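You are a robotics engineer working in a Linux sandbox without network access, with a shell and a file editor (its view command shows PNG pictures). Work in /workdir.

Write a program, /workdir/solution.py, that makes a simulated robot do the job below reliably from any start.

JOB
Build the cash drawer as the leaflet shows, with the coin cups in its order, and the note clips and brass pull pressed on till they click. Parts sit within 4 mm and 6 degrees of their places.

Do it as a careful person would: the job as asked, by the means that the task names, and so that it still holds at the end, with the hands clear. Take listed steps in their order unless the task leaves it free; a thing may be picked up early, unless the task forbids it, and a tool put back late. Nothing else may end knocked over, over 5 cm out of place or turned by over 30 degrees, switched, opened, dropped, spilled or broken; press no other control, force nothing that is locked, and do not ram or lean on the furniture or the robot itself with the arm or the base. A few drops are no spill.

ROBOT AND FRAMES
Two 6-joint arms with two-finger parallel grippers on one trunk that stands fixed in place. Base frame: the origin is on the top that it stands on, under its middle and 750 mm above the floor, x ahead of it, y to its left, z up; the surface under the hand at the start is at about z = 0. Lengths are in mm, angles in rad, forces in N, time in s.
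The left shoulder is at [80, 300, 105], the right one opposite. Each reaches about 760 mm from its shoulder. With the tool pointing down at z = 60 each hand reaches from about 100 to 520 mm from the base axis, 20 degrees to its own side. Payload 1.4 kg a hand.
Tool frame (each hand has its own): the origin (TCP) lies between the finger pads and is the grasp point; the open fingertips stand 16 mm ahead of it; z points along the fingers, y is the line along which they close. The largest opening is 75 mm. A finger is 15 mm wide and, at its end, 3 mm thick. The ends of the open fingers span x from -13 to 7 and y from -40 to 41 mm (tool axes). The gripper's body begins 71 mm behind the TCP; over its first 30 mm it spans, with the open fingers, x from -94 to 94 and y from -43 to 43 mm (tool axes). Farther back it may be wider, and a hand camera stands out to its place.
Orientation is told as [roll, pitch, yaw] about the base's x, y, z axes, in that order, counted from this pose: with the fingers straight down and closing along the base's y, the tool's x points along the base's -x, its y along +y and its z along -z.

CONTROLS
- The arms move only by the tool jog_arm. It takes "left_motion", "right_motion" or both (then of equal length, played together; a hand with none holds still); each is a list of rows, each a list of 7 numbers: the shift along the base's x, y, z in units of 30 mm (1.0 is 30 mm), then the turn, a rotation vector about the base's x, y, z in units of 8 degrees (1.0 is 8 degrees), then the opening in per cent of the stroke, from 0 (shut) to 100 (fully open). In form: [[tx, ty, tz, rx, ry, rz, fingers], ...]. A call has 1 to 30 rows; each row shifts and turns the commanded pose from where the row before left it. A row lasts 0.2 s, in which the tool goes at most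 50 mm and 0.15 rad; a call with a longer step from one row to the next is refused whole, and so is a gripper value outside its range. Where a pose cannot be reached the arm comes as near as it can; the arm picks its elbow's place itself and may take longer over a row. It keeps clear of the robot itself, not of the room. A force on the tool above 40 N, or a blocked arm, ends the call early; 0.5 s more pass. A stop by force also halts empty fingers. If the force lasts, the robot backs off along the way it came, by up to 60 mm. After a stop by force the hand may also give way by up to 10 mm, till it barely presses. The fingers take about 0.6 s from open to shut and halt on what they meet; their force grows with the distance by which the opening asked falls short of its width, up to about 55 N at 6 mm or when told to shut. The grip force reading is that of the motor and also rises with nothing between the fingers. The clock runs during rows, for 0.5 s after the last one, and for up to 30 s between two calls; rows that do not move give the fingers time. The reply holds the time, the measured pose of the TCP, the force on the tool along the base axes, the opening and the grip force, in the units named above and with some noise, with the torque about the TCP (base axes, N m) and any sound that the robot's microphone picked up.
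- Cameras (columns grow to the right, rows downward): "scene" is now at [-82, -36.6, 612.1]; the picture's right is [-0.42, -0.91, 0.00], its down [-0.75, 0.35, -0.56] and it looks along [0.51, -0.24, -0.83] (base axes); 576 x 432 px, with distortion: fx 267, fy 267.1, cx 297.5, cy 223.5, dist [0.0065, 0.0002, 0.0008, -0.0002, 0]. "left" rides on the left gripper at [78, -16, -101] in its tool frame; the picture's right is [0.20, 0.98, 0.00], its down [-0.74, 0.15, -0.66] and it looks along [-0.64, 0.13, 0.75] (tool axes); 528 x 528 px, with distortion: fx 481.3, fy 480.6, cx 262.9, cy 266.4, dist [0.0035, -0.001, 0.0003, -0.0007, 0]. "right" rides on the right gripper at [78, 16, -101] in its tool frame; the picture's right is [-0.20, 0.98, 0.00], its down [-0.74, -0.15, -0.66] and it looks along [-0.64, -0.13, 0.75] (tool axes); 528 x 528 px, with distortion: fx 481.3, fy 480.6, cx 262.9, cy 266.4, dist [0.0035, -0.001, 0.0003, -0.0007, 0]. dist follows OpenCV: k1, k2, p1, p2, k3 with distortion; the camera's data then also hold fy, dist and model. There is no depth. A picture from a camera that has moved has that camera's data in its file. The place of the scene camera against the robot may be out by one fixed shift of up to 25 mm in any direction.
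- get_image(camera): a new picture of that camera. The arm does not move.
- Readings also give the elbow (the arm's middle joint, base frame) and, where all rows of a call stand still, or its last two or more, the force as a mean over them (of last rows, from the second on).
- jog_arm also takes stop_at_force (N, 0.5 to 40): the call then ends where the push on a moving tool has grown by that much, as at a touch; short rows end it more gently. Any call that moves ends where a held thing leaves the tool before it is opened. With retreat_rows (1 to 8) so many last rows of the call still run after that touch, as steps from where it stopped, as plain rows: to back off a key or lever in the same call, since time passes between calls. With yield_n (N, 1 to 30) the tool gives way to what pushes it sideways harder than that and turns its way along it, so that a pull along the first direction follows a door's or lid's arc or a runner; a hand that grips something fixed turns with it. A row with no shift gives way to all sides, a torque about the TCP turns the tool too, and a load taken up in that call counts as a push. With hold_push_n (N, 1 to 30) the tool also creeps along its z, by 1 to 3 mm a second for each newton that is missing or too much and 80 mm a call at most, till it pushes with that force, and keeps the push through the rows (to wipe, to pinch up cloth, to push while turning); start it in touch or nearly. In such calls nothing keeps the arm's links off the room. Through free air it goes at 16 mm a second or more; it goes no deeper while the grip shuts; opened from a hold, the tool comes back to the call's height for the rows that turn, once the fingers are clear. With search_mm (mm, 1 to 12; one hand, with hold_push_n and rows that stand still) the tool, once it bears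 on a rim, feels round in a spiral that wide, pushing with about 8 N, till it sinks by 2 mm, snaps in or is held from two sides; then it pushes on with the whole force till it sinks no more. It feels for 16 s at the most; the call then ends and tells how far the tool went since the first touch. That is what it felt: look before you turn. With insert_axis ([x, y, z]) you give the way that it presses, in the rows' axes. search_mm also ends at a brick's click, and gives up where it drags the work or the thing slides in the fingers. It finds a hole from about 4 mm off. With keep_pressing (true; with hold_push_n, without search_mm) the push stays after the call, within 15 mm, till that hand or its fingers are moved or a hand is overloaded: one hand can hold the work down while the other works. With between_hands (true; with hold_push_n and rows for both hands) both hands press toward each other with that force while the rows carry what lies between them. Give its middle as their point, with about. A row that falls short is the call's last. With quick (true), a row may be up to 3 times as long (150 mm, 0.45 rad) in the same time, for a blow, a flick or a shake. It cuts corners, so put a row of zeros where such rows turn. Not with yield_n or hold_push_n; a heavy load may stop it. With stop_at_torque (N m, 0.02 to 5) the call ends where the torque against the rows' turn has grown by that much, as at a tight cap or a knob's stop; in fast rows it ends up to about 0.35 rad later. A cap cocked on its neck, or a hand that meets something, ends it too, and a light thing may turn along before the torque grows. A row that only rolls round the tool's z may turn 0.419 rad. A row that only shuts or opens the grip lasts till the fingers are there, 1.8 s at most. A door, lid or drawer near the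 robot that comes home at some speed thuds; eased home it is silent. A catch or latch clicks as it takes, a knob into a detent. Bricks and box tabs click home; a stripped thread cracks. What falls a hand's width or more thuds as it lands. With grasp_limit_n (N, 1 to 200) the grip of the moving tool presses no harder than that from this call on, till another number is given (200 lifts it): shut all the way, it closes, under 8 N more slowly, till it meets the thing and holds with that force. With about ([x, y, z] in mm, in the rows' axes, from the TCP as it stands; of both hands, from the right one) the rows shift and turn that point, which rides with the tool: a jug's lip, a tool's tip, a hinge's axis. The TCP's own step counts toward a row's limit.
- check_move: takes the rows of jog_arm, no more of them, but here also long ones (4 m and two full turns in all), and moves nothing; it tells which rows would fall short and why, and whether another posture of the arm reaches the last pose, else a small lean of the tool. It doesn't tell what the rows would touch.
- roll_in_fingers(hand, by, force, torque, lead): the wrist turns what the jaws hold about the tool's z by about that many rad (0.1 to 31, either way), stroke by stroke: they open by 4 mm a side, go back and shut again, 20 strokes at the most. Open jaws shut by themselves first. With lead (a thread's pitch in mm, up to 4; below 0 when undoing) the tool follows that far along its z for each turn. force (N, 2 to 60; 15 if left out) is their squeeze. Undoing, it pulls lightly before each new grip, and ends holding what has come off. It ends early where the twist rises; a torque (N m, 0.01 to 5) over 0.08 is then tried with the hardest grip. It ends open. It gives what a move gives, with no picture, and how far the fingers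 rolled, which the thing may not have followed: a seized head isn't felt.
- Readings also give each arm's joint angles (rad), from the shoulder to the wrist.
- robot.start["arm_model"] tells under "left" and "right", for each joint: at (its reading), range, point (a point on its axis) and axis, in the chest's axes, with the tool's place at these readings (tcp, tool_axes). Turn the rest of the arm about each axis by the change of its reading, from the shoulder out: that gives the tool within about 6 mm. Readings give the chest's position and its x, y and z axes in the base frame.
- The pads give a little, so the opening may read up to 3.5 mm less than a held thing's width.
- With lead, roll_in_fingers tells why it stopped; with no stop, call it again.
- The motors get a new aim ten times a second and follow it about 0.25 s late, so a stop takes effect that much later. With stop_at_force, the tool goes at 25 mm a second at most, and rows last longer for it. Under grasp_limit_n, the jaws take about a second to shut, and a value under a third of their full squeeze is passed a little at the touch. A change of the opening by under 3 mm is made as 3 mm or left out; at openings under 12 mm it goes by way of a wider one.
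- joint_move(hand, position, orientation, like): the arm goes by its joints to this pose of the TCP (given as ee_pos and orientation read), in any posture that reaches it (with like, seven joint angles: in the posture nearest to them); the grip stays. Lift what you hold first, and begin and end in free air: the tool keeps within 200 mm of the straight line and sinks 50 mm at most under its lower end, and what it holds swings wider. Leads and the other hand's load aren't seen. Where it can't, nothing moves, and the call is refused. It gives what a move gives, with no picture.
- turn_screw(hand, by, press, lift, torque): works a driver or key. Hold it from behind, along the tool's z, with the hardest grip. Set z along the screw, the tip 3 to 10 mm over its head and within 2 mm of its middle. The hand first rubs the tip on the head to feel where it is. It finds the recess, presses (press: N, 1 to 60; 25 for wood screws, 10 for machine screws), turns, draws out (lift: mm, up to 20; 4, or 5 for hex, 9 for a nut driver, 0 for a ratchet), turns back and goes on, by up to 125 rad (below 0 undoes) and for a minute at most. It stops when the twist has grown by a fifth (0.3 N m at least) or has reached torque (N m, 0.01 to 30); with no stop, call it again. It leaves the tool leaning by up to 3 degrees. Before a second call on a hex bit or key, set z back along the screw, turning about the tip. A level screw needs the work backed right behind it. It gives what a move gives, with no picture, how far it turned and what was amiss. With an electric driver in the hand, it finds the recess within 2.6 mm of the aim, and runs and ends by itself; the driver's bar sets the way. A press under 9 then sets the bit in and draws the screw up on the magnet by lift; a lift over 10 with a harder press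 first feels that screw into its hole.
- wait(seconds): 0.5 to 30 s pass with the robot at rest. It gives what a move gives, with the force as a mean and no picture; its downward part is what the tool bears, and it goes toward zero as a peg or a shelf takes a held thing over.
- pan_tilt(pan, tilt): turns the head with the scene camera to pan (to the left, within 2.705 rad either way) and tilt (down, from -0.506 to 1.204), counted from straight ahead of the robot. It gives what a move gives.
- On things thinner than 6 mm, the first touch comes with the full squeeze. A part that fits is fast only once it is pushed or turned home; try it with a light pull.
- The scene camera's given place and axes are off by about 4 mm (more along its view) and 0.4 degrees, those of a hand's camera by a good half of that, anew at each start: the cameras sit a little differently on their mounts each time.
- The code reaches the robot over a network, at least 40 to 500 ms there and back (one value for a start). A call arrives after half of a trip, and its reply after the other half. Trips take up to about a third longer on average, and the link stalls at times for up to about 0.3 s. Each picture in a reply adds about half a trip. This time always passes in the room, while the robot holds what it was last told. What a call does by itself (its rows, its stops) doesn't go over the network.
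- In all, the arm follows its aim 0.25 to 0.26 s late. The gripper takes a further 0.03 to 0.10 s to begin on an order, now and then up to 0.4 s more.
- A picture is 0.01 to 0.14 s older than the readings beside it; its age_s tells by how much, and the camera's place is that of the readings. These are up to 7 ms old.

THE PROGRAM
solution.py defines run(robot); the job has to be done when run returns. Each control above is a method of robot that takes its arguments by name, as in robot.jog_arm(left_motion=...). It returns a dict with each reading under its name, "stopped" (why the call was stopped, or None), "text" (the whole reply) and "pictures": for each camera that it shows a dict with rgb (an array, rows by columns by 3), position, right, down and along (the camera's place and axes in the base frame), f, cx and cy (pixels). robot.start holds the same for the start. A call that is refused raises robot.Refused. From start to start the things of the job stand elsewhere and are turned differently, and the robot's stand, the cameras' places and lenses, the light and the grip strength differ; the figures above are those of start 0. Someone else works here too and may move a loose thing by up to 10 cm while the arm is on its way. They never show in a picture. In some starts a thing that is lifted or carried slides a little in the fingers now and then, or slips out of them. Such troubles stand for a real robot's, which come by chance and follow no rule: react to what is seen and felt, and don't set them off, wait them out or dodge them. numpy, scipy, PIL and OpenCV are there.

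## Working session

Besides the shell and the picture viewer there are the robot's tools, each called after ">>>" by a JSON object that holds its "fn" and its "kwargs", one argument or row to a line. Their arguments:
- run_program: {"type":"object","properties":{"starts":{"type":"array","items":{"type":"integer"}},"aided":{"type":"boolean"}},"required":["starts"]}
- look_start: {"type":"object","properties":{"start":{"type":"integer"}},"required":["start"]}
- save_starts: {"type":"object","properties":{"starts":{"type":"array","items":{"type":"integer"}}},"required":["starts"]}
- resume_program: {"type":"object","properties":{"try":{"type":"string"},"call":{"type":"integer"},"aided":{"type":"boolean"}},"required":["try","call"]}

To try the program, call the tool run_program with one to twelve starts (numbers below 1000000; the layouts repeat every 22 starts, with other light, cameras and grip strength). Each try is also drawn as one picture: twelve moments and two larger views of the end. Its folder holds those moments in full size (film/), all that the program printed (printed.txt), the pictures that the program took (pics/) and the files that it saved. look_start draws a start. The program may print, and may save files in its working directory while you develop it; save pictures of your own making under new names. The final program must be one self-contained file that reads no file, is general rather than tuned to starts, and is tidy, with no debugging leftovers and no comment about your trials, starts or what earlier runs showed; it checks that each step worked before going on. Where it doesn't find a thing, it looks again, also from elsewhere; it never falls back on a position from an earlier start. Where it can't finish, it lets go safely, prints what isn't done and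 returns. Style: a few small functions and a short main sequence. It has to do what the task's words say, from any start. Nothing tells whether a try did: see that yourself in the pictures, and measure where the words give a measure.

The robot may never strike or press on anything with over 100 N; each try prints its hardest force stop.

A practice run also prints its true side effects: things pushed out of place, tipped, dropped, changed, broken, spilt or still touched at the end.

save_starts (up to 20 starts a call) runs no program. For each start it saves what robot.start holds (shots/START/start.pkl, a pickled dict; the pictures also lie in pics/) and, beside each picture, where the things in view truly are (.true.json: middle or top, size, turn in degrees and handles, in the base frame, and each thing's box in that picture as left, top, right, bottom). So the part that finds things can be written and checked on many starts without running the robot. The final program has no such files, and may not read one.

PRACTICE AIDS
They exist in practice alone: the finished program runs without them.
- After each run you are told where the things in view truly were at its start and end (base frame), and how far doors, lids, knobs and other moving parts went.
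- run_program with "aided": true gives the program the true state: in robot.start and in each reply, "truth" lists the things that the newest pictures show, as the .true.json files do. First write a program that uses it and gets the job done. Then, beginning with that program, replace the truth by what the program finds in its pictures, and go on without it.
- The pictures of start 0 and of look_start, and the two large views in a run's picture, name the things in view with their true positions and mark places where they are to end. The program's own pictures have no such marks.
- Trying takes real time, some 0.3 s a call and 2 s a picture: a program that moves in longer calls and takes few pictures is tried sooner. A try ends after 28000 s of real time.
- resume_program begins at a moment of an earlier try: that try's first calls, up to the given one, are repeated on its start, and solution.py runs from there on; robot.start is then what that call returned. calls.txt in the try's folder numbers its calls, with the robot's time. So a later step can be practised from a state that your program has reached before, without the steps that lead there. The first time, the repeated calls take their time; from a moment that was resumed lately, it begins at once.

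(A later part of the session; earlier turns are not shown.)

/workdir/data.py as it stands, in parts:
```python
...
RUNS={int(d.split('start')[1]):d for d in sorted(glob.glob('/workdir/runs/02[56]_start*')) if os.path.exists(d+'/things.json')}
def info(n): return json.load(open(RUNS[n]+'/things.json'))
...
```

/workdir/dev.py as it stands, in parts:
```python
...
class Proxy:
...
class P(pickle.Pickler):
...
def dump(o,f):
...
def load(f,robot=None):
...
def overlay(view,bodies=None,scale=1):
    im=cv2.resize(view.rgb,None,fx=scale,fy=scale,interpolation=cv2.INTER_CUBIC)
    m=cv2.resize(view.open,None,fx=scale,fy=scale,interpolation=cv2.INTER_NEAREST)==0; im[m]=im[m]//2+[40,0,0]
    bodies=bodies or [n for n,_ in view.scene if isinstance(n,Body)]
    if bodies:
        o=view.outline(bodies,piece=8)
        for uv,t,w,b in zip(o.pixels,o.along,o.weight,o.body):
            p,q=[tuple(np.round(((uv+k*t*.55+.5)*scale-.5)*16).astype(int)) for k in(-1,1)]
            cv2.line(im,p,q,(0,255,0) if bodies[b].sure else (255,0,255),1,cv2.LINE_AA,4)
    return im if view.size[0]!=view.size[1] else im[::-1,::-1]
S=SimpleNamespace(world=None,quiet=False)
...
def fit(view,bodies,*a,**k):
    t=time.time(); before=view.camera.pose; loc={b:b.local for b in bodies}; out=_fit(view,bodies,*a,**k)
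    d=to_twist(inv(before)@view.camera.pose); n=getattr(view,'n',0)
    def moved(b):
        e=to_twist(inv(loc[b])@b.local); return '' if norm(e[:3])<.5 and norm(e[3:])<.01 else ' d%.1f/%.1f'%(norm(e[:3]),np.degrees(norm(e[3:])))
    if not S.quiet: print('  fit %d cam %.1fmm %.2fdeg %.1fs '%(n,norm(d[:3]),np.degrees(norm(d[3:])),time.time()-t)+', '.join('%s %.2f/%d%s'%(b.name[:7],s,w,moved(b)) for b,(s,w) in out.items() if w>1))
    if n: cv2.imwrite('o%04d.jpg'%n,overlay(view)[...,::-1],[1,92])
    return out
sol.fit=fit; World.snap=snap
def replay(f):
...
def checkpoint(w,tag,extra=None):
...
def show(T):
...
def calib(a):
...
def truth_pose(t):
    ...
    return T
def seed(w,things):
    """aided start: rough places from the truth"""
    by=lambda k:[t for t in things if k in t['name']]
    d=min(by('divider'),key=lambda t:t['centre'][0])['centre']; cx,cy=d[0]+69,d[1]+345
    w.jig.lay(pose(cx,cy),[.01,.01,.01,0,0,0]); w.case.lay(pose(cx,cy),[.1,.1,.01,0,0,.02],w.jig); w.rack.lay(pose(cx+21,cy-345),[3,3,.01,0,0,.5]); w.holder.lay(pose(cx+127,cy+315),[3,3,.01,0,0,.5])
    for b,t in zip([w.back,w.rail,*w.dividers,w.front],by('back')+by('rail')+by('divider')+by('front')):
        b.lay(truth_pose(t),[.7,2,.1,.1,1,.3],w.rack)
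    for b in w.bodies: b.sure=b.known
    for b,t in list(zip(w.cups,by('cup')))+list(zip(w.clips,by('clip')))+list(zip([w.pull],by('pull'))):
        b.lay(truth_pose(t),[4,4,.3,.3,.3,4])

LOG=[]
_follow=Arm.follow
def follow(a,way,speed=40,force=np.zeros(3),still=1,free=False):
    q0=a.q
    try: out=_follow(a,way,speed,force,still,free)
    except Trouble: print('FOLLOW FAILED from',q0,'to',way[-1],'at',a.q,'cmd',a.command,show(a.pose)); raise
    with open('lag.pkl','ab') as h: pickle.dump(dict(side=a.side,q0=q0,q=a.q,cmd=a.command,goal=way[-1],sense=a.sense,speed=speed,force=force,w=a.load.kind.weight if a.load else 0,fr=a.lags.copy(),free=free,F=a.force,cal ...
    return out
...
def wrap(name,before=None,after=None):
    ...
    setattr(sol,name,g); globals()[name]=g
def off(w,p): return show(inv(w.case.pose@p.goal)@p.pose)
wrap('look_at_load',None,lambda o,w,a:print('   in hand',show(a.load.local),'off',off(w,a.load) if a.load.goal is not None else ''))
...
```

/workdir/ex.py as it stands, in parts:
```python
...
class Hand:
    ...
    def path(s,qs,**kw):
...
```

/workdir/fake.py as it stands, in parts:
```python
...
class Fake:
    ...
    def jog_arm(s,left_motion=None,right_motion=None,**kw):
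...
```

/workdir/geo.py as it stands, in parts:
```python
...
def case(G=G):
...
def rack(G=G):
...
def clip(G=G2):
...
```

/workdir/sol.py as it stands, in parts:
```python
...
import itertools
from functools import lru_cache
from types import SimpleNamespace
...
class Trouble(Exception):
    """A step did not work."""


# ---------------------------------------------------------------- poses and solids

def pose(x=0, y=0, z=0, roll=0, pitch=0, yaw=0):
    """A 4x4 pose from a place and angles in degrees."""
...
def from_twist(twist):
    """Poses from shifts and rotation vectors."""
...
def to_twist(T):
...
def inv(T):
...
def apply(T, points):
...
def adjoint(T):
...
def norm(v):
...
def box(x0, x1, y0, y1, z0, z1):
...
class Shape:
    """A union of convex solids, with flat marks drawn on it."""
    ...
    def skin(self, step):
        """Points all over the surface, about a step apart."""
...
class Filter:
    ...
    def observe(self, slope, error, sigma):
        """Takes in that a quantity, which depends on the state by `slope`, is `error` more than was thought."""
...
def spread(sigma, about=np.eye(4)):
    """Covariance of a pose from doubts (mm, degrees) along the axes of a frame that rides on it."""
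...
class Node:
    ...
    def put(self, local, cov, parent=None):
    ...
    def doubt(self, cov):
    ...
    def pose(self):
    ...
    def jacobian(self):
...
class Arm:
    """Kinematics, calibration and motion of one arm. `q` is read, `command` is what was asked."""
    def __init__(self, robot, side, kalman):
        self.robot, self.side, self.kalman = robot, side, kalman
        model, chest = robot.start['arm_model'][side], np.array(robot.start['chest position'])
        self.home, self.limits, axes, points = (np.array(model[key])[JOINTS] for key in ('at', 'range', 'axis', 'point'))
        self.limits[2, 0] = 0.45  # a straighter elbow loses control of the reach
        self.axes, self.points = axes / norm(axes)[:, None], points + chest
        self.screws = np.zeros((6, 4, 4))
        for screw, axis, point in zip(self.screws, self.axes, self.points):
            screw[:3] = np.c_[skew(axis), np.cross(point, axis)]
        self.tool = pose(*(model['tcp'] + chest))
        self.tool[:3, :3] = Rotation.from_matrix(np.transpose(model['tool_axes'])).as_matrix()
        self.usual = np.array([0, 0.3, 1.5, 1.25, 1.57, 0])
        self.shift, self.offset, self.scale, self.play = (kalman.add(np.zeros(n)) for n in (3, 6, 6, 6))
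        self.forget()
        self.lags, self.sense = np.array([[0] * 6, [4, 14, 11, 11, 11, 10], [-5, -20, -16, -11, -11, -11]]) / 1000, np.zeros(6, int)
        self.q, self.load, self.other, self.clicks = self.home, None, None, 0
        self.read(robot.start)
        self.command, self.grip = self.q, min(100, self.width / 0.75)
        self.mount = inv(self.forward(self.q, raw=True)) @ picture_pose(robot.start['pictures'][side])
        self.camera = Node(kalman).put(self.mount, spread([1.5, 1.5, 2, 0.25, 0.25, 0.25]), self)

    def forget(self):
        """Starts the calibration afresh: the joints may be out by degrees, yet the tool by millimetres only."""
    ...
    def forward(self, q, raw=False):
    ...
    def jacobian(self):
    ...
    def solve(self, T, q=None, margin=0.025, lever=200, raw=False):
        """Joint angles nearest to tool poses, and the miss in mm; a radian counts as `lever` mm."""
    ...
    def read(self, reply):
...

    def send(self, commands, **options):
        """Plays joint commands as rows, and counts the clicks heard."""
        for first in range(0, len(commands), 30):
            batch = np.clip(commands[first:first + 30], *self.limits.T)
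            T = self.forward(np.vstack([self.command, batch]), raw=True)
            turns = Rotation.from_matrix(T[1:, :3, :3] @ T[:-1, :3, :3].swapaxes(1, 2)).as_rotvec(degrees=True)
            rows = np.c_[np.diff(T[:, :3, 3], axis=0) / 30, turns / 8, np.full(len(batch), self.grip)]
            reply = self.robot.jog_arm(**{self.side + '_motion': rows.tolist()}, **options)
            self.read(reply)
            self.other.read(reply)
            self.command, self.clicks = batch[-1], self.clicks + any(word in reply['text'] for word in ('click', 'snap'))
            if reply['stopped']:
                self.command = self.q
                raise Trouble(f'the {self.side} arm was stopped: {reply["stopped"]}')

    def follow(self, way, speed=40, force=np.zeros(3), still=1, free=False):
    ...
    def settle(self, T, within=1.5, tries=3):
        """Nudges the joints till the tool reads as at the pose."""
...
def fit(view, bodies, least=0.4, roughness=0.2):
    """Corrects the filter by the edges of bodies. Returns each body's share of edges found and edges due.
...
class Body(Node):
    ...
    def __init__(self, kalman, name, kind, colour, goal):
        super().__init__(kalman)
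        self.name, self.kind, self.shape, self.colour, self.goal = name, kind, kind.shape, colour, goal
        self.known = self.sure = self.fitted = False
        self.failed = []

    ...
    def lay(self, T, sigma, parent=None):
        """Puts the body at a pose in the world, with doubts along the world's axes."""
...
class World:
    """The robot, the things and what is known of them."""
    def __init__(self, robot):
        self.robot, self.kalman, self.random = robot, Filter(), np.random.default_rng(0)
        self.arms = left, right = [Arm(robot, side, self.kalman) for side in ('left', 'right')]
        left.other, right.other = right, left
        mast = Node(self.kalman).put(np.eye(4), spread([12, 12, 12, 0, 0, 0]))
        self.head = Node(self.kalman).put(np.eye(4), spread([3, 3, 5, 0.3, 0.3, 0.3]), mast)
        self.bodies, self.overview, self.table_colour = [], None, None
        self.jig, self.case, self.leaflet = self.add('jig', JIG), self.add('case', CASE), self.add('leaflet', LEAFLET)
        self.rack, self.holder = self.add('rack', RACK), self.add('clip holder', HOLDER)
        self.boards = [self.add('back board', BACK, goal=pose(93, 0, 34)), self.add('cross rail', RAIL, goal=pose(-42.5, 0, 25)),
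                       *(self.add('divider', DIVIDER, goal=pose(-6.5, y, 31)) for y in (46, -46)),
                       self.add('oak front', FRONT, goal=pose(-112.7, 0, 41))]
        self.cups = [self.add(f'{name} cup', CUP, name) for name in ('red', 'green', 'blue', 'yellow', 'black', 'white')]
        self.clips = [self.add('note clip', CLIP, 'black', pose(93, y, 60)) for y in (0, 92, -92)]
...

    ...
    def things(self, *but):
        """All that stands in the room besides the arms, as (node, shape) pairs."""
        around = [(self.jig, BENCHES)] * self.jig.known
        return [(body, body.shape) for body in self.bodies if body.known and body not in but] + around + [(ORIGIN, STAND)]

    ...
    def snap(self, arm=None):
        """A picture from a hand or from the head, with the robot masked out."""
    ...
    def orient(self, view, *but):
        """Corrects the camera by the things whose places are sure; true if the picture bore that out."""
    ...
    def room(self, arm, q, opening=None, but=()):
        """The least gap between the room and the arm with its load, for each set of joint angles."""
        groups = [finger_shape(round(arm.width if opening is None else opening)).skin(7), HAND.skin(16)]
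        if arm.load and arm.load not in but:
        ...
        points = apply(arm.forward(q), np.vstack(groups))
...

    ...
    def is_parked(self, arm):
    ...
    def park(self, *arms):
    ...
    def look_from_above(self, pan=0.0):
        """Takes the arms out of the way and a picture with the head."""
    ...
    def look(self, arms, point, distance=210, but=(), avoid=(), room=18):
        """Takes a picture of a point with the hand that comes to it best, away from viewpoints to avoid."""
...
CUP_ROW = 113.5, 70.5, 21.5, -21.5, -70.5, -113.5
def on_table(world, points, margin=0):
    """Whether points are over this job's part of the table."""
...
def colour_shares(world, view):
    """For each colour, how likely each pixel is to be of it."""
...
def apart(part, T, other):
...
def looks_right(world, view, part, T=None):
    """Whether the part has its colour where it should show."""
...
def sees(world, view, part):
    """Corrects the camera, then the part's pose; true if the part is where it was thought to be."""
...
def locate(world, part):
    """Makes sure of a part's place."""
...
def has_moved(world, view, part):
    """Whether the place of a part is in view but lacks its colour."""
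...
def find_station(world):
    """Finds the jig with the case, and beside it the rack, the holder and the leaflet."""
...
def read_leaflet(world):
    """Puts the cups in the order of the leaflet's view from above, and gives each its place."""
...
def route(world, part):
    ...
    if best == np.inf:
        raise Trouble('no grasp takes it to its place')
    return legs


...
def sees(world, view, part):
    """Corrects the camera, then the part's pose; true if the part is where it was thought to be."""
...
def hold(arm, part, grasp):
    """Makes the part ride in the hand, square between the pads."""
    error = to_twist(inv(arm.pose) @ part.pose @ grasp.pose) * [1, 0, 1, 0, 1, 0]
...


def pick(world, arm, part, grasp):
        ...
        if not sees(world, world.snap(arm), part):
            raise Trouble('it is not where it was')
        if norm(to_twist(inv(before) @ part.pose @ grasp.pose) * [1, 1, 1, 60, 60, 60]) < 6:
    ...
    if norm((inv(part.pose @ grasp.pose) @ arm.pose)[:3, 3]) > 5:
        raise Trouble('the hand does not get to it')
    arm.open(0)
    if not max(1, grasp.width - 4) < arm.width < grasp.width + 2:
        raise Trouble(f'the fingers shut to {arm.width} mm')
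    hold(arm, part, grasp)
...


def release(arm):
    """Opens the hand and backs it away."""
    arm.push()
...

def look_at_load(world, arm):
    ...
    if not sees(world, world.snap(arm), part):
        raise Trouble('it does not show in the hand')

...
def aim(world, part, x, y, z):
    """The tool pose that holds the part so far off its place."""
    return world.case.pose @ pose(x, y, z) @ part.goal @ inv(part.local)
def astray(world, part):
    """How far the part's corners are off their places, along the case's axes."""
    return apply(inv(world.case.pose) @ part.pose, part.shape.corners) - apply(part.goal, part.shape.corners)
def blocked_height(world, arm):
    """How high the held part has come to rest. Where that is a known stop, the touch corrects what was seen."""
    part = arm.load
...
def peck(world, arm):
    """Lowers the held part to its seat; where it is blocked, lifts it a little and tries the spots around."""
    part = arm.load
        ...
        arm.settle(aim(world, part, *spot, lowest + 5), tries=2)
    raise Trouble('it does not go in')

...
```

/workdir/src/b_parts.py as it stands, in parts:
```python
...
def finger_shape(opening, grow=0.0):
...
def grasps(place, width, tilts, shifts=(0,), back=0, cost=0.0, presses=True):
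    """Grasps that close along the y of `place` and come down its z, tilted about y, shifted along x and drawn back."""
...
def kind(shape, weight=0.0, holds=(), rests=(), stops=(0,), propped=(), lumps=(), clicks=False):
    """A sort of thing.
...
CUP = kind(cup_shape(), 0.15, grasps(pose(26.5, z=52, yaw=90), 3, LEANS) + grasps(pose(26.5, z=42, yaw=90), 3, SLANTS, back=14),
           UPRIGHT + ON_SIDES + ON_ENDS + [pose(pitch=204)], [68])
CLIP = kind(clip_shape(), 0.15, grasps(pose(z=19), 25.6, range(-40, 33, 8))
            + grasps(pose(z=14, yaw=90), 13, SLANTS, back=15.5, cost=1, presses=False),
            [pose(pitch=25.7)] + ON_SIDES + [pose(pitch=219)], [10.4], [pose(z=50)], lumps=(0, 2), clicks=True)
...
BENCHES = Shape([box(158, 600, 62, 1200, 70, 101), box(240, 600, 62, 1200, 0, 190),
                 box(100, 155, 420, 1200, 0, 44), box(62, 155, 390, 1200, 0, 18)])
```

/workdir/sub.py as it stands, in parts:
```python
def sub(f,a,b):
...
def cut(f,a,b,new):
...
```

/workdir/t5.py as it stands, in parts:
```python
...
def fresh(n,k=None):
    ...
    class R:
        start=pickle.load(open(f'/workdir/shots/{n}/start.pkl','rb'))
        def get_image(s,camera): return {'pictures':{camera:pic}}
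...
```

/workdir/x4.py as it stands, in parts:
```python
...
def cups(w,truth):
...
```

```bash
cd /workdir && cat > src/g_planning.py <<'E'


# ---------------------------------------------------------------- planning

PLAY_ROOM = 12
RELAY_COST = 5
SKEWS = [pose(z=10) @ pose(roll=roll, yaw=yaw) @ pose(z=-10) for roll in (0, 9, -9) for yaw in (0, 12, -12)]


def tool_costs(world, part, T, options, lift=28, margin=0.03):
    """What each of some grasps costs each arm with the part at a pose; infinite if out of reach or blocked."""
    tools, widths = T @ np.array([grasp.pose for grasp in options]), np.array([grasp.width for grasp in options])
    slant = np.degrees(np.arccos(np.clip(-tools[:, 2, 2], -1, 1)))
    costs = np.full((2, len(options)), np.inf)
    for row, arm in zip(costs, world.arms):
        k = np.nonzero((slant < 62) & (norm(tools[:, :3, 3] - arm.points[1]) < 700))[0]
        if not len(k):
            continue
        q, miss = arm.solve(tools[k], margin=margin)
        others, misses = arm.solve(np.array([pose(z=lift) @ tools[k], tools[k] @ pose(z=-28)]), q, margin=margin)
        miss, gaps = np.maximum(miss, misses.max(0)), np.full(len(k), 6.0)
        for width, angles in itertools.product(set(widths[k]), (q, *others)):
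            left = np.nonzero((miss < 8) & (widths[k] == width) & (gaps > 0.5))[0]
            if len(left):
                gaps[left] = np.minimum(gaps[left], world.room(arm, angles[left], width + PLAY_ROOM, [part, arm.other]))
        stretch = np.maximum(0, 1.15 - others[0, :, 2]) / 0.22
        row[k] = np.where((gaps > 0.5) & (miss < 8), miss + (6 - gaps) * 0.8 + stretch ** 2, np.inf)
    return costs + (slant / 25) ** 2 / 2 + [grasp.cost / 2 for grasp in options]


def picking_costs(world, part):
    """The costs of taking the part from where it lies, and for each grasp the skew with which to come at it."""
    options = part.kind.grasps
    costs = [tool_costs(world, part, part.pose, options)]
    if costs[0].min() > 3 and part not in world.boards:
        costs += [2.5 + tool_costs(world, part, part.pose, [skewed(grasp, skew) for grasp in options]) for skew in SKEWS[1:]]
    costs = np.array(costs)
    for arm, failed in part.failed:
        costs[:, world.arms.index(arm)] += [4 / (1 + np.abs(grasp.pose - failed.pose)[:3, :3].sum()) for grasp in options]
    return costs.min(0), costs.argmin(0)


def skewed(grasp, skew):
    return SimpleNamespace(**{**vars(grasp), 'pose': grasp.pose @ skew})


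def fitting_costs(world, part):
    costs = tool_costs(world, part, world.case.pose @ part.goal, part.kind.grasps, part.kind.entry + 12, 0.04)
    return costs + [3 * (not grasp.presses) for grasp in part.kind.grasps]


def free_places(world, part, count):
    """Poses on the table that is seen to be bare, the roomier ones first."""
    view, cell = world.overview, 5
    grid = np.stack(np.mgrid[0:520:cell, -700:700:cell, 5:6], -1)[:, :, 0].astype(float)
    shares = colour_shares(world, view)
    bare = view.lookup((shares['table'] + shares['wood'] + shares['pale']) * view.open, view.project(grid)) > 0.5
    for node, shape in world.things(part) + [(world.case, DRAWER)]:
        bare &= shape.gap(apply(inv(node.pose), grid)) > 3
    room = cv2.distanceTransform(np.pad(bare & on_table(world, grid), 1).astype(np.uint8), cv2.DIST_L2, 3) * cell
    spots = grid[bare][world.random.integers(bare.sum(), size=3000)] * [1, 1, 0]
    rests = np.array(part.kind.rests)[world.random.integers(-2, len(part.kind.rests), size=len(spots)).clip(0)]
    places = from_twist(np.c_[spots, np.zeros((len(spots), 2)), world.random.uniform(-np.pi, np.pi, len(spots))]) @ rests
    rows, columns, _ = np.moveaxis(((apply(places, part.shape.skin(18)) - grid[0, 0]) / cell + 1.5).astype(int), -1, 0)
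    gaps = room[rows.clip(0, len(room) - 1), columns.clip(0, room.shape[1] - 1)].min(1)
    order = np.argsort(world.random.uniform(0, 25, len(gaps)) - np.minimum(gaps, 45))
    return places[order[gaps[order] > 14]][:count]


def next_leg(world, part, aside=False):
    """The first leg of the cheapest way home, by spots on the table where needed or if the part is to be put `aside`."""
    start, skews = picking_costs(world, part)
    end = fitting_costs(world, part)
    least, places, costs = start.min() + end.min(), [None], [end.ravel()]
    if least == np.inf:
        raise Trouble('no grasp gets at it' if start.min() == np.inf else 'its place is out of reach')
    totals = np.array([np.inf if aside else (start + end).min()])
    spots = free_places(world, part, 240) if totals[0] > least + RELAY_COST + 2 else []
    for first in range(0, len(spots), 20):
        places += list(spots[first:first + 20])
        costs += [tool_costs(world, part, place, part.kind.grasps).ravel() for place in spots[first:first + 20]]
        legs = np.array([(row + costs).min(1) for row in costs]) + RELAY_COST
        onward = np.r_[0, legs[1:, 0]]
        for _ in range(3):
            onward = np.minimum(onward, (legs + onward).min(1))
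        totals = np.r_[totals[0], ((start.ravel() + costs).min(1) + onward)[1:]]
        if totals.min() < least + RELAY_COST + 3 + first / 12:
            break
    if totals.min() == np.inf:
        raise Trouble('no grasp takes it to its place')
    side, k = np.unravel_index((start.ravel() + costs[totals.argmin()]).argmin(), start.shape)
    return SimpleNamespace(arm=world.arms[side], grasp=part.kind.grasps[k], skew=SKEWS[skews[side, k]], place=places[totals.argmin()])


def loose_parts(world, *but):
    return [part for part in world.parts if part.known and part.parent is None and not part.fitted and part not in but]


def in_the_way(world, part):
    """Loose parts that stand where the part is to go, or that it would hem in there."""
    found, goal = [], world.case.pose @ part.goal
    for other in loose_parts(world, part):
        gap = part.shape.gap(apply(inv(goal) @ other.pose, other.shape.skin(9)), 60.0).min()
        if gap < 8:
            found.append(other)
        elif gap < 60 and part in world.boards:
            now = picking_costs(world, other)[0].min()
            world.planned = [(SimpleNamespace(pose=goal), part.shape)]
            found += [other] * int(picking_costs(world, other)[0].min() > now + 3)
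            world.planned = []
    return found
E
cat > src/h_handling.py <<'E'


# ---------------------------------------------------------------- handling

PECKS = sorted(itertools.product(range(-2, 3), repeat=2), key=lambda step: np.hypot(*step))[:21]


def hold(arm, part, grasp):
    """Makes the part ride in the hand, square between the pads."""
    error = to_twist(inv(arm.pose) @ part.pose @ grasp.pose) * [1, 0, 1, 0, 1, 0]
    local = from_twist(error) @ inv(grasp.pose)
    part.put(local, spread([1.5, 0.3, 1.5, 0.7, 1.5, 0.5], inv(local)), arm)
    arm.load, part.sure, part.clicked = part, False, False


def come_over(world, arm, part, tool):
    """Brings the hand to just short of a pose on the part, and makes sure that the part is still there."""
    world.travel(arm, arm.solve(part.pose @ tool @ pose(z=-55), lever=60)[0])
    for _ in range(3):
        before = part.pose @ tool
        if not sees(world, world.snap(arm), part):
            raise Trouble('it is not where it was')
        if norm(to_twist(inv(before) @ part.pose @ tool) * [1, 1, 1, 60, 60, 60]) < 6:
            break
        arm.line(part.pose @ tool @ pose(z=-50))
    arm.line(part.pose @ tool @ pose(z=-30), 10, free=True)
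    if not sees(world, world.snap(arm), part):
        raise Trouble('it is not where it was')


def pick(world, part, leg):
    arm, tool = leg.arm, leg.grasp.pose @ leg.skew
    come_over(world, arm, part, tool)
    part.failed.append((arm, leg.grasp))
    arm.open(leg.grasp.width + PLAY_ROOM)
    arm.settle(part.pose @ tool @ pose(z=-28), 2.5)
    arm.line(part.pose @ tool, 10, free=True)
    arm.settle(part.pose @ tool)
    if norm((inv(part.pose @ tool) @ arm.pose)[:3, 3]) > 5:
        raise Trouble('the hand does not get to it')
    arm.open(0)
    arm.grasp = leg.grasp
    if not arm.grips():
        raise Trouble(f'the fingers shut to {arm.width} mm')
    hold(arm, part, leg.grasp)
    arm.line(pose(z=28) @ arm.pose, 10, free=True)
    look_at_load(world, arm)
    part.failed.pop()


def release(arm):
    """Opens the hand and backs it away."""
    arm.push()
    arm.load = None
    arm.open(arm.width + PLAY_ROOM)
    arm.line(arm.pose @ pose(z=-60), 12, free=True)
    arm.open(75)


def look_at_load(world, arm):
    """Measures how the held part lies in the fingers, where it may have slid."""
    part, view = arm.load, world.snap(arm)
    world.orient(view)
    for slack in 1, 3, 7:
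        part.doubt(spread([1.5 * slack, 0, 1.5 * slack, 0.3, 1.5 * slack, 0.3], inv(part.local)))
        share, weight = fit(view, [part], 0.5)[part]
        if share >= 0.5 and weight > 8:
            return
    raise Trouble('it does not show in the hand')


def set_down(world, arm, place):
    part = arm.load
    world.travel(arm, arm.solve(pose(z=25) @ place @ inv(part.local), lever=60)[0])
    look_at_load(world, arm)
    arm.line(pose(z=-7) @ place @ inv(part.local), 5)
    error = to_twist(part.pose @ inv(place) @ pose(*place[:2, 3]))
    part.lay(pose(*error[:2], yaw=np.degrees(error[5])) @ pose(*-place[:2, 3]) @ place, [3, 3, 0.3, 0.3, 0.3, 3])
    release(arm)
    part.sure, part.failed = sees(world, world.snap(arm), part), []


def aim(world, part, x, y, z):
    """The tool pose that holds the part so far off its place."""
    return world.case.pose @ pose(x, y, z) @ part.goal @ inv(part.local)


def astray(world, part):
    """How far the part's corners are off their places, along the case's axes."""
    return apply(inv(world.case.pose) @ part.pose, part.shape.corners) - apply(part.goal, part.shape.corners)


def blocked_height(world, arm):
    """How high the held part has come to rest. Where that is a known stop, the touch corrects what was seen."""
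    part = arm.load
    arm.push()
    look_at_load(world, arm)
    T = inv(world.case.pose) @ part.pose
    height = T[2, 3] - part.goal[2, 3]
    stop = min(part.kind.stops, key=lambda stop: abs(stop - height))
    if abs(stop - height) < 4:
        world.kalman.observe((part.jacobian() - adjoint(inv(T)) @ world.case.jacobian())[2], stop - height, 0.5)
    return astray(world, part)[:, 2].max()


def peck(world, arm):
    """Lowers the held part to its seat; where it is blocked, lifts it a little and tries the spots around."""
    part = arm.load
    spot = centre = np.zeros(2)
    lowest, tries = part.kind.entry + 4, 0
    while tries < len(PECKS):
        drift = np.clip(astray(world, part)[:, :2].mean(0) - spot, -1.5, 1.5)
        arm.line(aim(world, part, *spot - 0.6 * drift, lowest - 11 - min(tries, 5)), 3)
        height = astray(world, part)[:, 2].max()
        if height < lowest - 2.5:
            centre, lowest, tries = spot, height, 0
            continue
        lowest = blocked_height(world, arm)
        if lowest < 5:
            return True
        spot, tries = centre + 1.1 * np.array(PECKS[tries]), tries + 1
        arm.line(aim(world, part, *spot, lowest + 5), 4)
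        arm.settle(aim(world, part, *spot, lowest + 5), tries=2)
    return False


def press(arm):
    """Presses down ever harder; true as soon as something clicks."""
    with suppress(Stopped):
        for force in range(8, 41, 4):
            if not arm.clicks:
                arm.push(force)
    arm.push()
    return arm.clicks > 0


def line_up(world, arm):
    """Holds the part just over its way in."""
    part = arm.load
    for height in 20, 8:
        arm.line(aim(world, part, 0, 0, part.kind.entry + height), 4, free=True)
        look_at_load(world, arm)
    arm.settle(aim(world, part, 0, 0, part.kind.entry + 7), 1.0)


def fit_in(world, arm):
    """Works the held part into its place in the case, lets go and looks at it."""
    part, arm.clicks = arm.load, 0
    world.travel(arm, arm.solve(aim(world, part, 0, 0, part.kind.entry + 28), lever=60)[0])
    for _ in range(3):
        line_up(world, arm)
        if peck(world, arm):
            break
    else:
        raise Trouble('it does not go in')
    part.clicked = part.kind.clicks and arm.grasp.presses and press(arm)
    world.case.doubt(spread([0.6, 0.6, 0, 0, 0, 0.2]))
    part.put(part.goal, spread([1, 1, 2, 0.5, 0.5, 0.5]), world.case)
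    release(arm)
    part.sure = sees(world, world.snap(arm), part)


def press_on(world, part):
    """Presses a part that sits in its place with the shut fingertips, till it clicks."""
    options = [grasp for yaw in (0, 90) for grasp in grasps(pose(z=part.shape.corners[:, 2].max(), yaw=yaw), 0, range(-32, 33, 8), back=15.5)]
    costs = tool_costs(world, part, part.pose, options)
    if costs.min() == np.inf:
        raise Trouble('it cannot be pressed')
    side, k = np.unravel_index(costs.argmin(), costs.shape)
    arm, tool = world.arms[side], options[k].pose
    come_over(world, arm, part, tool)
    arm.open(0)
    arm.line(pose(z=8) @ part.pose @ tool, 8, free=True)
    arm.settle(pose(z=7) @ part.pose @ tool)
    arm.clicks = 0
    arm.line(pose(z=-6) @ part.pose @ tool, 3)
    part.clicked = press(arm)
    arm.line(arm.pose @ pose(z=-55), 12, free=True)
    arm.open(75)
    part.doubt(spread([1, 1, 2, 1, 1, 1]))
    part.sure = sees(world, world.snap(arm), part)


def put_away(world, arm):
    """Lifts what a hand holds clear of the drawer and sets it down on the table."""
    part = arm.load
    arm.line(pose(z=np.clip(80 - apply(part.pose, part.shape.corners)[:, 2].min(), 0, 75)) @ arm.pose, 6)
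    places, held = free_places(world, part, 60), skewed(arm.grasp, inv(part.local @ arm.grasp.pose))
    costs = [tool_costs(world, part, place, [held])[world.arms.index(arm), 0] for place in places]
    if min(costs, default=np.inf) == np.inf:
        raise Trouble('there is no room to put it down')
    set_down(world, arm, places[np.argmin(costs)])


def recover(world, part):
    """Frees the hands after a mishap."""
    for arm in world.arms:
        if arm.load:
            with suppress(Trouble):
                arm.push()
                put_away(world, arm)
        if arm.load:
            arm.load.lay(arm.load.pose, [10, 10, 10, 5, 5, 5])
            arm.load = None
        if not world.is_parked(arm):
            with suppress(Trouble):
                arm.push()
                arm.open(arm.width + PLAY_ROOM)
                arm.line(arm.pose @ pose(z=-np.clip(110 - arm.pose[2, 3], 0, 50)), 10)
                arm.open(75)
    part.sure = False
E
cat > src/i_main.py <<'E'


# ---------------------------------------------------------------- the job

def calibrate(world, arm):
    """Learns an arm's errors from pictures of the fixed things, taken from several sides."""
    marks = [(world.case, [x, y, 30]) for x in (70, -70) for y in (130, -130)]
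    marks += [(world.rack, [0, 60, 30]), (world.rack, [-30, -60, 30]), (world.holder, [-30, -50, 30])]
    marks = sorted(marks, key=lambda mark: norm(apply(mark[0].pose, [mark[1]])[0] - arm.points[0] - [220, 0, 0]))[:3]
    eyes, good, bad = [], 0, 0
    for body, point in marks * 5:
        view = world.look([arm], apply(body.pose, [point])[0], 260, world.bodies, eyes, 18 if good > 1 else 40)
        eyes.append(arm.camera.pose[:3, 3])
        good, bad = (good + 1, 0) if world.orient(view) else (good, bad + 1)
        if good == 5:
            return
        if bad == 2:
            arm.forget()
            good = bad = 0
    raise Trouble(f'the {arm.side} arm could not be calibrated')


def get_ready(world):
    """Finds the station, calibrates the arms and finds every part."""
    for arm in world.arms:
        arm.line(pose(-60, 0, 110) @ arm.pose, 30, free=True)
    find_station(world)
    for arm in world.arms[::-1]:
        calibrate(world, arm)
    for part in world.boards + world.cups + [world.pull] + world.clips[::-1]:
        locate(world, part)


def keep_track(world):
    """Looks over the table, and finds again whatever someone has moved."""
    view = world.look_from_above()
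    for part in [part for part in world.parts if part.known and has_moved(world, view, part)]:
        part.fitted = False
        locate(world, part)


def carry(world, part, aside=False):
    """Takes a part one leg further: into the drawer, or to a spot on the table."""
    leg = next_leg(world, part, aside)
    pick(world, part, leg)
    if leg.place is None:
        fit_in(world, leg.arm)
    else:
        set_down(world, leg.arm, leg.place)


def advance(world, part):
    """Does the next thing that the part needs."""
    if not part.sure:
        locate(world, part)
    elif norm(astray(world, part)).max() > 4 + 2 * part.clicked:
        keep_track(world)
        others = in_the_way(world, part) or hemming_in(world, part)
        if others:
            carry(world, others[0], aside=True)
        else:
            carry(world, part)
    elif part.kind.clicks and not part.clicked:
        press_on(world, part)
    else:
        part.put(part.goal, spread([1, 1.5, 0.2, 0.2, 0.2, 1.5] if part.kind is CUP else [0.4, 0.6, 0.2, 0.1, 0.1, 0.1]), world.case)
        part.fitted = True


def install(world, parts):
    for part in parts:
        for attempt in itertools.count():
            if part.fitted:
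                break
            if attempt == 24:
                raise Trouble(f'the {part.name} cannot be fitted')
            try:
                advance(world, part)
            except Trouble as trouble:
                print(f'{part.name}: {trouble}')
                recover(world, part)


def run(robot):
    world = World(robot)
    try:
        get_ready(world)
        install(world, world.boards)
        read_leaflet(world)
        install(world, world.cups + world.clips + [world.pull])
    except Trouble as trouble:
        print('Stopped:', trouble)
    with suppress(Trouble):
        world.park()
    missing = [part.name for part in world.parts if not part.fitted]
    print('Not fitted: ' + ', '.join(missing) if missing else 'The cash drawer is built.')
E
rm src/g_steps.py
python - <<'E'
from sub import *
sub('src/a_geometry.py',"from functools import","from contextlib import suppress\nfrom functools import")
sub('src/a_geometry.py','''    """A step did not work."""
''','''    """A step did not work."""


class Stopped(Trouble):
    """The robot ended a move early."""
''')
f='src/c_arm.py'
sub(f,"""                raise Trouble(f'the {self.side} arm was stopped: {reply["stopped"]}')
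""","""                raise Stopped(f'the {self.side} arm was stopped: {reply["stopped"]}')
            if self.load and not self.grips():
                raise Trouble('it slipped out of the fingers')

    def grips(self):
        \"\"\"Whether the opening is that of the last grasp.\"\"\"
        return max(1, self.grasp.width - 4) < self.width < self.grasp.width + 2
""")
sub(f,"self.q, self.load, self.other, self.clicks = self.home, None, None, 0","self.q, self.load, self.grasp, self.other, self.clicks = self.home, None, None, None, 0")
sub(f,"""            reply = self.robot.jog_arm(**{self.side + '_motion': rows.tolist()}, **options)
""","""            try:
                reply = self.robot.jog_arm(**{self.side + '_motion': rows.tolist()})
            except self.robot.Refused as refusal:
                raise Trouble(f'a move was refused: {refusal}') from refusal
""")
sub(f,"def send(self, commands, **options):","def send(self, commands):")
f='src/e_world.py'
sub(f,"self.known = self.sure = self.fitted = False","self.known = self.sure = self.clicked = self.fitted = False")
sub(f,"self.bodies, self.overview, self.table_colour = [], None, None","self.bodies, self.planned, self.overview, self.table_colour = [], [], None, None")
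sub(f,"around = [(self.jig, BENCHES)] * self.jig.known","around = [(self.jig, BENCHES)] * self.jig.known + self.planned")
sub(f,"finger_shape(round(arm.width if opening is None else opening))","finger_shape(round(min(75, arm.width if opening is None else opening)))")
sub('src/b_parts.py',"STAND = ","DRAWER = Shape([box(-140, 128, -165, 165, 0, 76)])\nSTAND = ")
open('src/g_planning.py','a').write('''

def hemming_in(world, part):
    """If no grasp gets at the part, the loose parts around it that can be moved, the nearest first."""
    gaps = {other: part.shape.gap(apply(inv(part.pose) @ other.pose, other.shape.skin(9)), 80.0).min() for other in loose_parts(world, part)}
    near = sorted((other for other in gaps if gaps[other] < 80), key=gaps.get)
    if not near or picking_costs(world, part)[0].min() < 9:
        return []
    return [other for other in near if picking_costs(world, other)[0].min() < 9]
''')
E
python build.py; python -m pyflakes sol.py 2>/dev/null | head; python - <<'E'
from sub import *
f='dev.py'
cut(f,"def seed(","LOG=[]",'''def seed(w,things):
    """places from the truth"""
    by=lambda k:[t for t in things if k in t['name']]
    d=min(by('divider'),key=lambda t:t['centre'][0])['centre']; cx,cy=d[0]+69,d[1]+345
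    w.jig.lay(pose(cx,cy),[.01,.01,.01,0,0,0]); w.case.lay(pose(cx,cy),[.1,.1,.01,0,0,.02],w.jig); w.rack.lay(pose(cx+21,cy-345),[3,3,.01,0,0,.5]); w.holder.lay(pose(cx+127,cy+315),[3,3,.01,0,0,.5])
    w.leaflet.lay(pose(cx+180,cy-240),[1,1,0,0,0,1])
    for b,t in zip(w.boards,by('back')+by('rail')+by('divider')+by('front')):
        b.lay(truth_pose(t),[.7,2,.1,.1,1,.3],w.rack if abs(t['centre'][1]-cy+345)<10 and t['centre'][0]>cx-100 else None)
    for b,t in list(zip(w.cups,by('cup')))+list(zip(w.clips,by('clip')))+list(zip([w.pull],by('pull'))):
        T=truth_pose(t)
        if b.kind is CLIP and t['centre'][2]<16: T=pose(*t['centre'],yaw=t['yaw']+90)@pose(roll=90)@pose(39,0,17.5)
        b.lay(T,[4,4,.3,.3,.3,4])
    for b in w.bodies: b.sure=b.known

''')
cut(f,"def off(w,p)",None,'''def off(w,p): return show(inv(w.case.pose@p.goal)@p.pose) if p.goal is not None else ''
def at(w): return '[%d]'%w.robot.n if isinstance(w.robot,Proxy) else ''
def timed(name,say):
    f=getattr(sol,name)
    def g(*a,**k):
        t=time.time(); out=f(*a,**k); print(say(out,*a,**k),'%.0fs'%(time.time()-t)); return out
    setattr(sol,name,g); globals()[name]=g
def tilt(T): return np.degrees(np.arccos(np.clip(-T[2,2],-1,1)))
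timed('next_leg',lambda l,w,p,aside=False:'LEG %s %s %s grasp %d tilt %.0f skew %d -> %s'%(p.name,'ASIDE'*aside,l.arm.side,[g is l.grasp for g in p.kind.grasps].index(True),tilt(p.pose@l.grasp.pose),[s is l.skew for s in SKEWS].index(True),'home tilt %.0f'%tilt(w.case.pose@p.goal@l.grasp.pose) if l.place is None else show(l.place)))
wrap('look_at_load',None,lambda o,w,a:print('   in hand',at(w),show(a.load.local@a.grasp.pose),'off',off(w,a.load)))
wrap('hold',lambda a,p,g:print(' hold',at(a),'width',a.width,show(inv(p.pose@g.pose)@a.pose)))
wrap('blocked_height',None,lambda o,w,a:print('   blocked at %.1f'%o,off(w,a.load)))
wrap('calibrate',None,lambda o,w,a:calib(a))
wrap('locate',lambda w,p:print('locate',p.name,at(w)),lambda o,w,p:print('LOCATED',p.name,at(w),show(p.pose)))
wrap('confirm',None,lambda o,w,p:o or print(' NOT CONFIRMED',p.name,at(w)))
wrap('examine',lambda w,p,x:print(' examine',x,at(w)))
wrap('recover',lambda w,p:(print('RECOVER',at(w),[(a.side,a.width,bool(a.load)) for a in w.arms]),dump((w,None),'tr%04d.pkl'%w.robot.n)))
wrap('press_on',lambda w,p:print('PRESS_ON',at(w)))
wrap('read_leaflet',None,lambda o,w:print('LEAFLET',[c.colour for c in w.cups],at(w)))
wrap('has_moved',None,lambda o,w,v,p:o and print('HAS MOVED',p.name,at(w)))
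wrap('get_ready',None,lambda o,w:checkpoint(w,'ready'))
wrap('advance',None,lambda o,w,p:p.fitted and checkpoint(w,'FITTED '+p.name))
wrap('fit_in',lambda w,a:setattr(S,'p',a.load),lambda o,w,a:print(' PLACED',at(w),S.p.sure,S.p.clicked,off(w,S.p),'%.1f'%norm(astray(w,S.p)).max()))
_wp=sol.weigh_poses
def weigh_poses(w,v,p,*a):
    q=S.quiet; S.quiet=2
    try: tr=_wp(w,v,p,*a)
    finally: S.quiet=q
    if tr and not q:
        second=max([x.score for x in tr if apart(p,x.pose,tr[0].pose)>10],default=0)
        print('  weigh %d %.2f/%d score %d rival %d'%(getattr(v,'n',0),tr[0].share,tr[0].weight,tr[0].score,second),show(tr[0].pose),'' if looks_right(w,v,p,tr[0].pose) else 'COLOUR')
    return tr
sol.weigh_poses=weigh_poses
_tp=sol.try_pose
def try_pose(*a,**k):
    q=S.quiet; S.quiet=2
    try: return _tp(*a,**k)
    finally: S.quiet=q
sol.try_pose=try_pose
_line=Arm.line
def line(a,T,speed=20,**k):
    out=_line(a,T,speed,**k); c=sys._getframe(1).f_code.co_name
    if c in('peck',) and S.world:
        w=S.world; p=a.load; print('  %s aim %.1f %.1f %.0f'%(at(a),*(inv(w.case.pose@p.goal)@T@p.local)[:3,3]),off(w,p),'F %.0f %.0f %.0f'%tuple(a.force))
    return out
Arm.line=line
_push=Arm.push
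def push(a,force=0):
    _push(a,force)
    if force: print('   press',at(a),force,off(S.world,a.load) if a.load else show(a.pose),'F',a.force)
Arm.push=push
_travel=World.travel
def travel(w,a,goal,**k):
    try: return _travel(w,a,goal,**k)
    except Trouble as e:
        print('TRAVEL FAILED',e,at(w),a.side,a.q,show(a.pose),'->',goal,show(a.forward(goal)),'room',w.room(a,np.array([a.q,goal])))
        if isinstance(w.robot,Proxy): dump((w,a,goal),'travel%d.pkl'%w.robot.n)
        raise
World.travel=travel
_init=World.__init__
def init(w,r): _init(w,r); S.world=w
World.__init__=init
def main(robot):
    import traceback
    out=sys.stdout; sys.stdout=open('log.txt','w',buffering=1); t0=time.time()
    try:
        if os.path.exists('/workdir/from.txt'):
            r,f=open('/workdir/from.txt').read().split(); robot=Proxy(robot,int(f[2:])); w,_=load('/workdir/runs/%s/%s.pkl'%(r,f),robot); S.world=w
            sol.World=lambda r:w; sol.get_ready=lambda w:0
            if f[:2]=='tr': recover(w,[p for p in w.parts if not p.fitted][0])
            if w.cups[0].goal is not None: sol.read_leaflet=lambda w:0
        else: robot=Proxy(robot)
        sol.run(robot)
    except Exception: traceback.print_exc(file=sys.stdout)
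    print('END t=%.0f calls=%d real=%.0f cpu=%.0f'%(robot.t,robot.n,time.time()-t0,time.process_time()))
    sys.stdout=out; print(''.join(open('log.txt').readlines()[-2:]))
''')
sub(f,"    if n: cv2.imwrite(","    if n and S.quiet!=2: cv2.imwrite(")
sub(f,"    bodies=bodies or [n for n,_ in view.scene if isinstance(n,Body)]","    bodies=bodies or [n for n,_ in view.scene if isinstance(n,Body) and n.known]")
cut(f,"    with open('lag.pkl'","    return out\nArm.follow","")
E
cat > t9.py <<'E'
# planner on all saved layouts with true poses
from data import *
class V:
    open=np.ones((4,4)); maps={'shares':dict(table=np.ones((4,4)),wood=0,pale=0)}
    def project(s,p): return p[...,:2]
    def lookup(s,im,p): return np.ones(p.shape[:-1])
def job(n):
    class R: start=pickle.load(open(f'/workdir/shots/{n}/start.pkl','rb'))
    w=World(R()); w.overview=V()
    T=info(n)['things'] if n in RUNS else [t for c in ('scene','left','right') for t in json.load(open(f'/workdir/shots/{n}/pics/000_{c}.true.json'))['things']]
    T=list({(t['name'],tuple(np.round(np.array(t['centre'])/15))):t for t in T}.values())
    try: seed(w,T)
    except Exception as e: return '%d no truth'%n
    for c,y in zip(w.cups,CUP_ROW): c.goal=pose(-74.5,y,8)
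    out='%d y=%.0f'%(n,w.case.pose[1,3]); t0=time.time(); o=sys.stdout; sys.stdout=io.StringIO()
    for p in w.parts:
        if not p.known: out+=' ?'+p.name[:5]; continue
        s=''
        try:
            for k in range(7):
                others=in_the_way(w,p) or hemming_in(w,p); q=others[0] if others else p
                l=next_leg(w,q,bool(others)); i=[g is l.grasp for g in q.kind.grasps].index(True); a=w.arms.index(l.arm)
                c0=picking_costs(w,q)[0][a,i]; c1=(fitting_costs(w,q) if l.place is None else tool_costs(w,q,l.place,q.kind.grasps))[a,i]
                s+='%s%s%.0f+%.0f%s%s,'%('aside-'+q.name[:5]+'-' if others else '',l.arm.side[0],c0,c1,'s'*(l.skew is not SKEWS[0]),'t'*(not l.grasp.presses))
                if l.place is None: break
                q.lay(l.place,[1]*6)
        except Trouble as e: s+=str(e)
        if not(k==0 and len(s)<7 and c0+c1<5.5): out+=' | %s %s'%(p.name[:10],s)
        p.put(p.goal,np.eye(6)*1e-6,w.case); p.fitted=True
    sys.stdout=o
    return out+' (%.0fs)'%(time.time()-t0)
import multiprocessing as mp
cv2.setNumThreads(0)
for s in mp.Pool(2).imap(job,eval(sys.argv[1])): print(s,flush=True)
E
time python t9.py 'range(20)'
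```

```text
0 y=-215 | note clip l3+0,r1+2, | note clip l3+0,r0+3, | note clip r3+3, | brass pull l6+0s,r0+0, (18s)
1 y=-215 | yellow cup l1+0,r0+3, | note clip l3+0,r0+3, | note clip l3+0,r0+3, | note clip no grasp takes it to its place (25s)
2 y=-165 | red cup r0+0,r0+3, | black cup l2+7, | note clip l3+0,r1+2, | note clip l3+3, | note clip no grasp takes it to its place | brass pull l0+0,r0+0, (30s)
3 y=-15 | oak front aside-brass-l0+0,r0+0, | green cup l0+0,l0+3, | note clip l3+3, | note clip l3+3, | note clip l3+7, (11s)
4 y=-15 | red cup l0+0,l0+3, | yellow cup r7+2s,r0+3, | note clip l3+3, | note clip l3+3, | note clip l3+7, | brass pull l0+0,l0+0, (12s)
5 y=-215 | note clip l3+0,r1+2, | note clip l3+0,r0+3, | note clip r3+3, (12s)
6 y=-115 | oak front aside-blue -r0+0,r0+0, | yellow cup l4+3, | note clip l2+9t, | note clip l3+3, | note clip l3+0,r0+3, (11s)
7 y=85 | back board r0+0,l0+0, | note clip l3+3, | note clip l3+3, | note clip l3+3, (12s)
8 y=-165 | black cup r1+1,r0+3, | note clip l2+10t, | note clip l3+4, | note clip l3+0,r1+2, (12s)
9 y=-215 | yellow cup r2+4, | white cup r4+4s, | note clip l3+0,r1+2, | note clip l3+0,r0+3, | note clip r3+3, (15s)
10 y=-165 | green cup r0+0,r0+3, | blue cup r6+3s, | note clip l3+0,r0+3, | note clip l3+4, | note clip l3+0,r1+3, (19s)
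11 y=-215 | note clip l0+0,r0+3, | note clip l1+1t,l2+6t, | note clip r3+3, (15s)
12 y=-265 | note clip l3+0,r0+3, | note clip r3+3, | note clip r3+3, | brass pull l11+0s,r0+0, (17s)
13 y=-265 | red cup l0+0,r0+3, | green cup r2+4, | note clip l3+0,r0+3, | note clip r3+3, | note clip r3+3, | brass pull r5+2s,r0+0, (20s)
14 y=-215 | red cup r0+0,r0+3, | yellow cup r3+4, | note clip l3+0,r1+2, | note clip no grasp takes it to its place | note clip no grasp takes it to its place (41s)
15 y=-165 | note clip l3+0,r0+3, | note clip l3+4, | note clip l3+0,r0+3, (12s)
16 y=-115 | note clip l3+10, | note clip l3+3, | note clip l3+0,r0+3, (11s)
17 y=-165 | red cup r0+0,r0+3, | black cup r5+3, | note clip l3+0,r0+3, | note clip l3+4, | note clip l3+0,r0+3, | brass pull r6+1s,r0+0, (24s)
18 y=-215 | note clip l2+18t, | note clip l2+6t, | note clip no grasp takes it to its place (34s)
19 y=-215 | yellow cup l1+1,r0+4, | note clip l3+0,r1+2, | note clip l3+0,r0+3, | note clip r3+3, (16s)
real	3m4.678s
user	6m4.091s
sys	0m1.228s
```

```bash
cd /workdir && ls src && wc -l sol.py && cat solution.py && ls from.txt 2>/dev/null; python - <<'E'
from data import *
class R: start=pickle.load(open(f'/workdir/shots/0/start.pkl','rb'))
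for n in (2,18,14):
    w=World(R()); seed(w,info(n)['things'])
    for p in w.boards: p.put(p.goal,np.eye(6)*1e-6,w.case); p.fitted=True
    print(n,[ (t['name'][:9],t['centre'],t['yaw']) for t in info(n)['things'] if 'clip' in t['name']])
    p=w.clips[0]
    for y in (0,92,-92):
        p.goal=pose(93,y,60); c=fitting_costs(w,p)
        print('  goal',y,'plain',c[:,:20].min(1),'slant L',c[0,20:].round(0),'R',c[1,20:].round(0))
E
```

```text
a_geometry.py
b_parts.py
c_arm.py
d_vision.py
e_world.py
f_finding.py
g_planning.py
h_handling.py
i_main.py
1731 sol.py
import sys; sys.path.insert(0,'/workdir')
from x8 import run
2 [('note clip', [376.0, 200.0, 34.0], -90.0), ('note clip', [376.0, 150.0, 34.0], -90.0), ('note clip', [349.0, 34.0, 13.0], 72.0)]
  goal 0 plain [8.16 2.  ] slant L [inf inf inf inf inf inf inf inf inf inf inf 19. inf  8. inf  5. inf  9. inf inf] R [inf inf  9. inf  5.  5.  5.  5.  4.  4. inf inf inf inf inf inf inf inf inf inf]
  goal 92 plain [3.26 2.18] slant L [inf inf inf inf inf inf inf inf inf inf inf  4. inf  5. inf  5. inf  6. inf  9.] R [inf inf inf inf  5.  5.  5.  5.  4.  4. inf inf inf inf inf inf inf inf inf inf]
  goal -92 plain [inf  2.] slant L [inf inf inf inf inf inf inf inf inf inf inf inf inf inf inf inf inf inf inf inf] R [inf  8.  6.  6.  5.  5.  5.  5.  4.  4.  4.  6. 11. inf inf inf inf inf inf inf]
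18 [('note clip', [398.0, 50.0, 13.0], 94.0), ('note clip', [438.0, 145.0, 35.0], -38.0), ('note clip', [112.0, -131.0, 13.0], 172.0)]
  goal 0 plain [ inf 2.04] slant L [inf inf inf inf inf inf inf inf inf inf inf inf inf inf inf inf inf 18. inf inf] R [inf inf  9. inf  5.  5.  5.  5.  4.  4. inf inf inf inf inf inf inf inf inf inf]
  goal 92 plain [13.59  2.58] slant L [inf inf inf inf inf inf inf inf inf inf inf inf inf 10. inf  6. inf  6. inf  9.] R [inf inf inf inf  5.  5.  5.  5.  4.  4. inf inf inf inf inf inf inf inf inf inf]
  goal -92 plain [inf  2.] slant L [inf inf inf inf inf inf inf inf inf inf inf inf inf inf inf inf inf inf inf inf] R [inf inf inf inf inf inf 10.  8.  4.  4.  4.  4.  5.  6. 10. inf inf inf inf inf]
14 [('note clip', [426.0, 150.0, 34.0], -90.0), ('note clip', [421.0, 30.0, 13.0], 23.0), ('note clip', [303.0, 62.0, 13.0], 107.0)]
  goal 0 plain [ inf 2.04] slant L [inf inf inf inf inf inf inf inf inf inf inf inf inf inf inf inf inf 18. inf inf] R [inf inf  9. inf  5.  5.  5.  5.  4.  4. inf inf inf inf inf inf inf inf inf inf]
  goal 92 plain [13.59  2.58] slant L [inf inf inf inf inf inf inf inf inf inf inf inf inf 10. inf  6. inf  6. inf  9.] R [inf inf inf inf  5.  5.  5.  5.  4.  4. inf inf inf inf inf inf inf inf inf inf]
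  goal -92 plain [inf  2.] slant L [inf inf inf inf inf inf inf inf inf inf inf inf inf inf inf inf inf inf inf inf] R [inf inf inf inf inf inf 10.  8.  4.  4.  4.  4.  5.  6. 10. inf inf inf inf inf]
```

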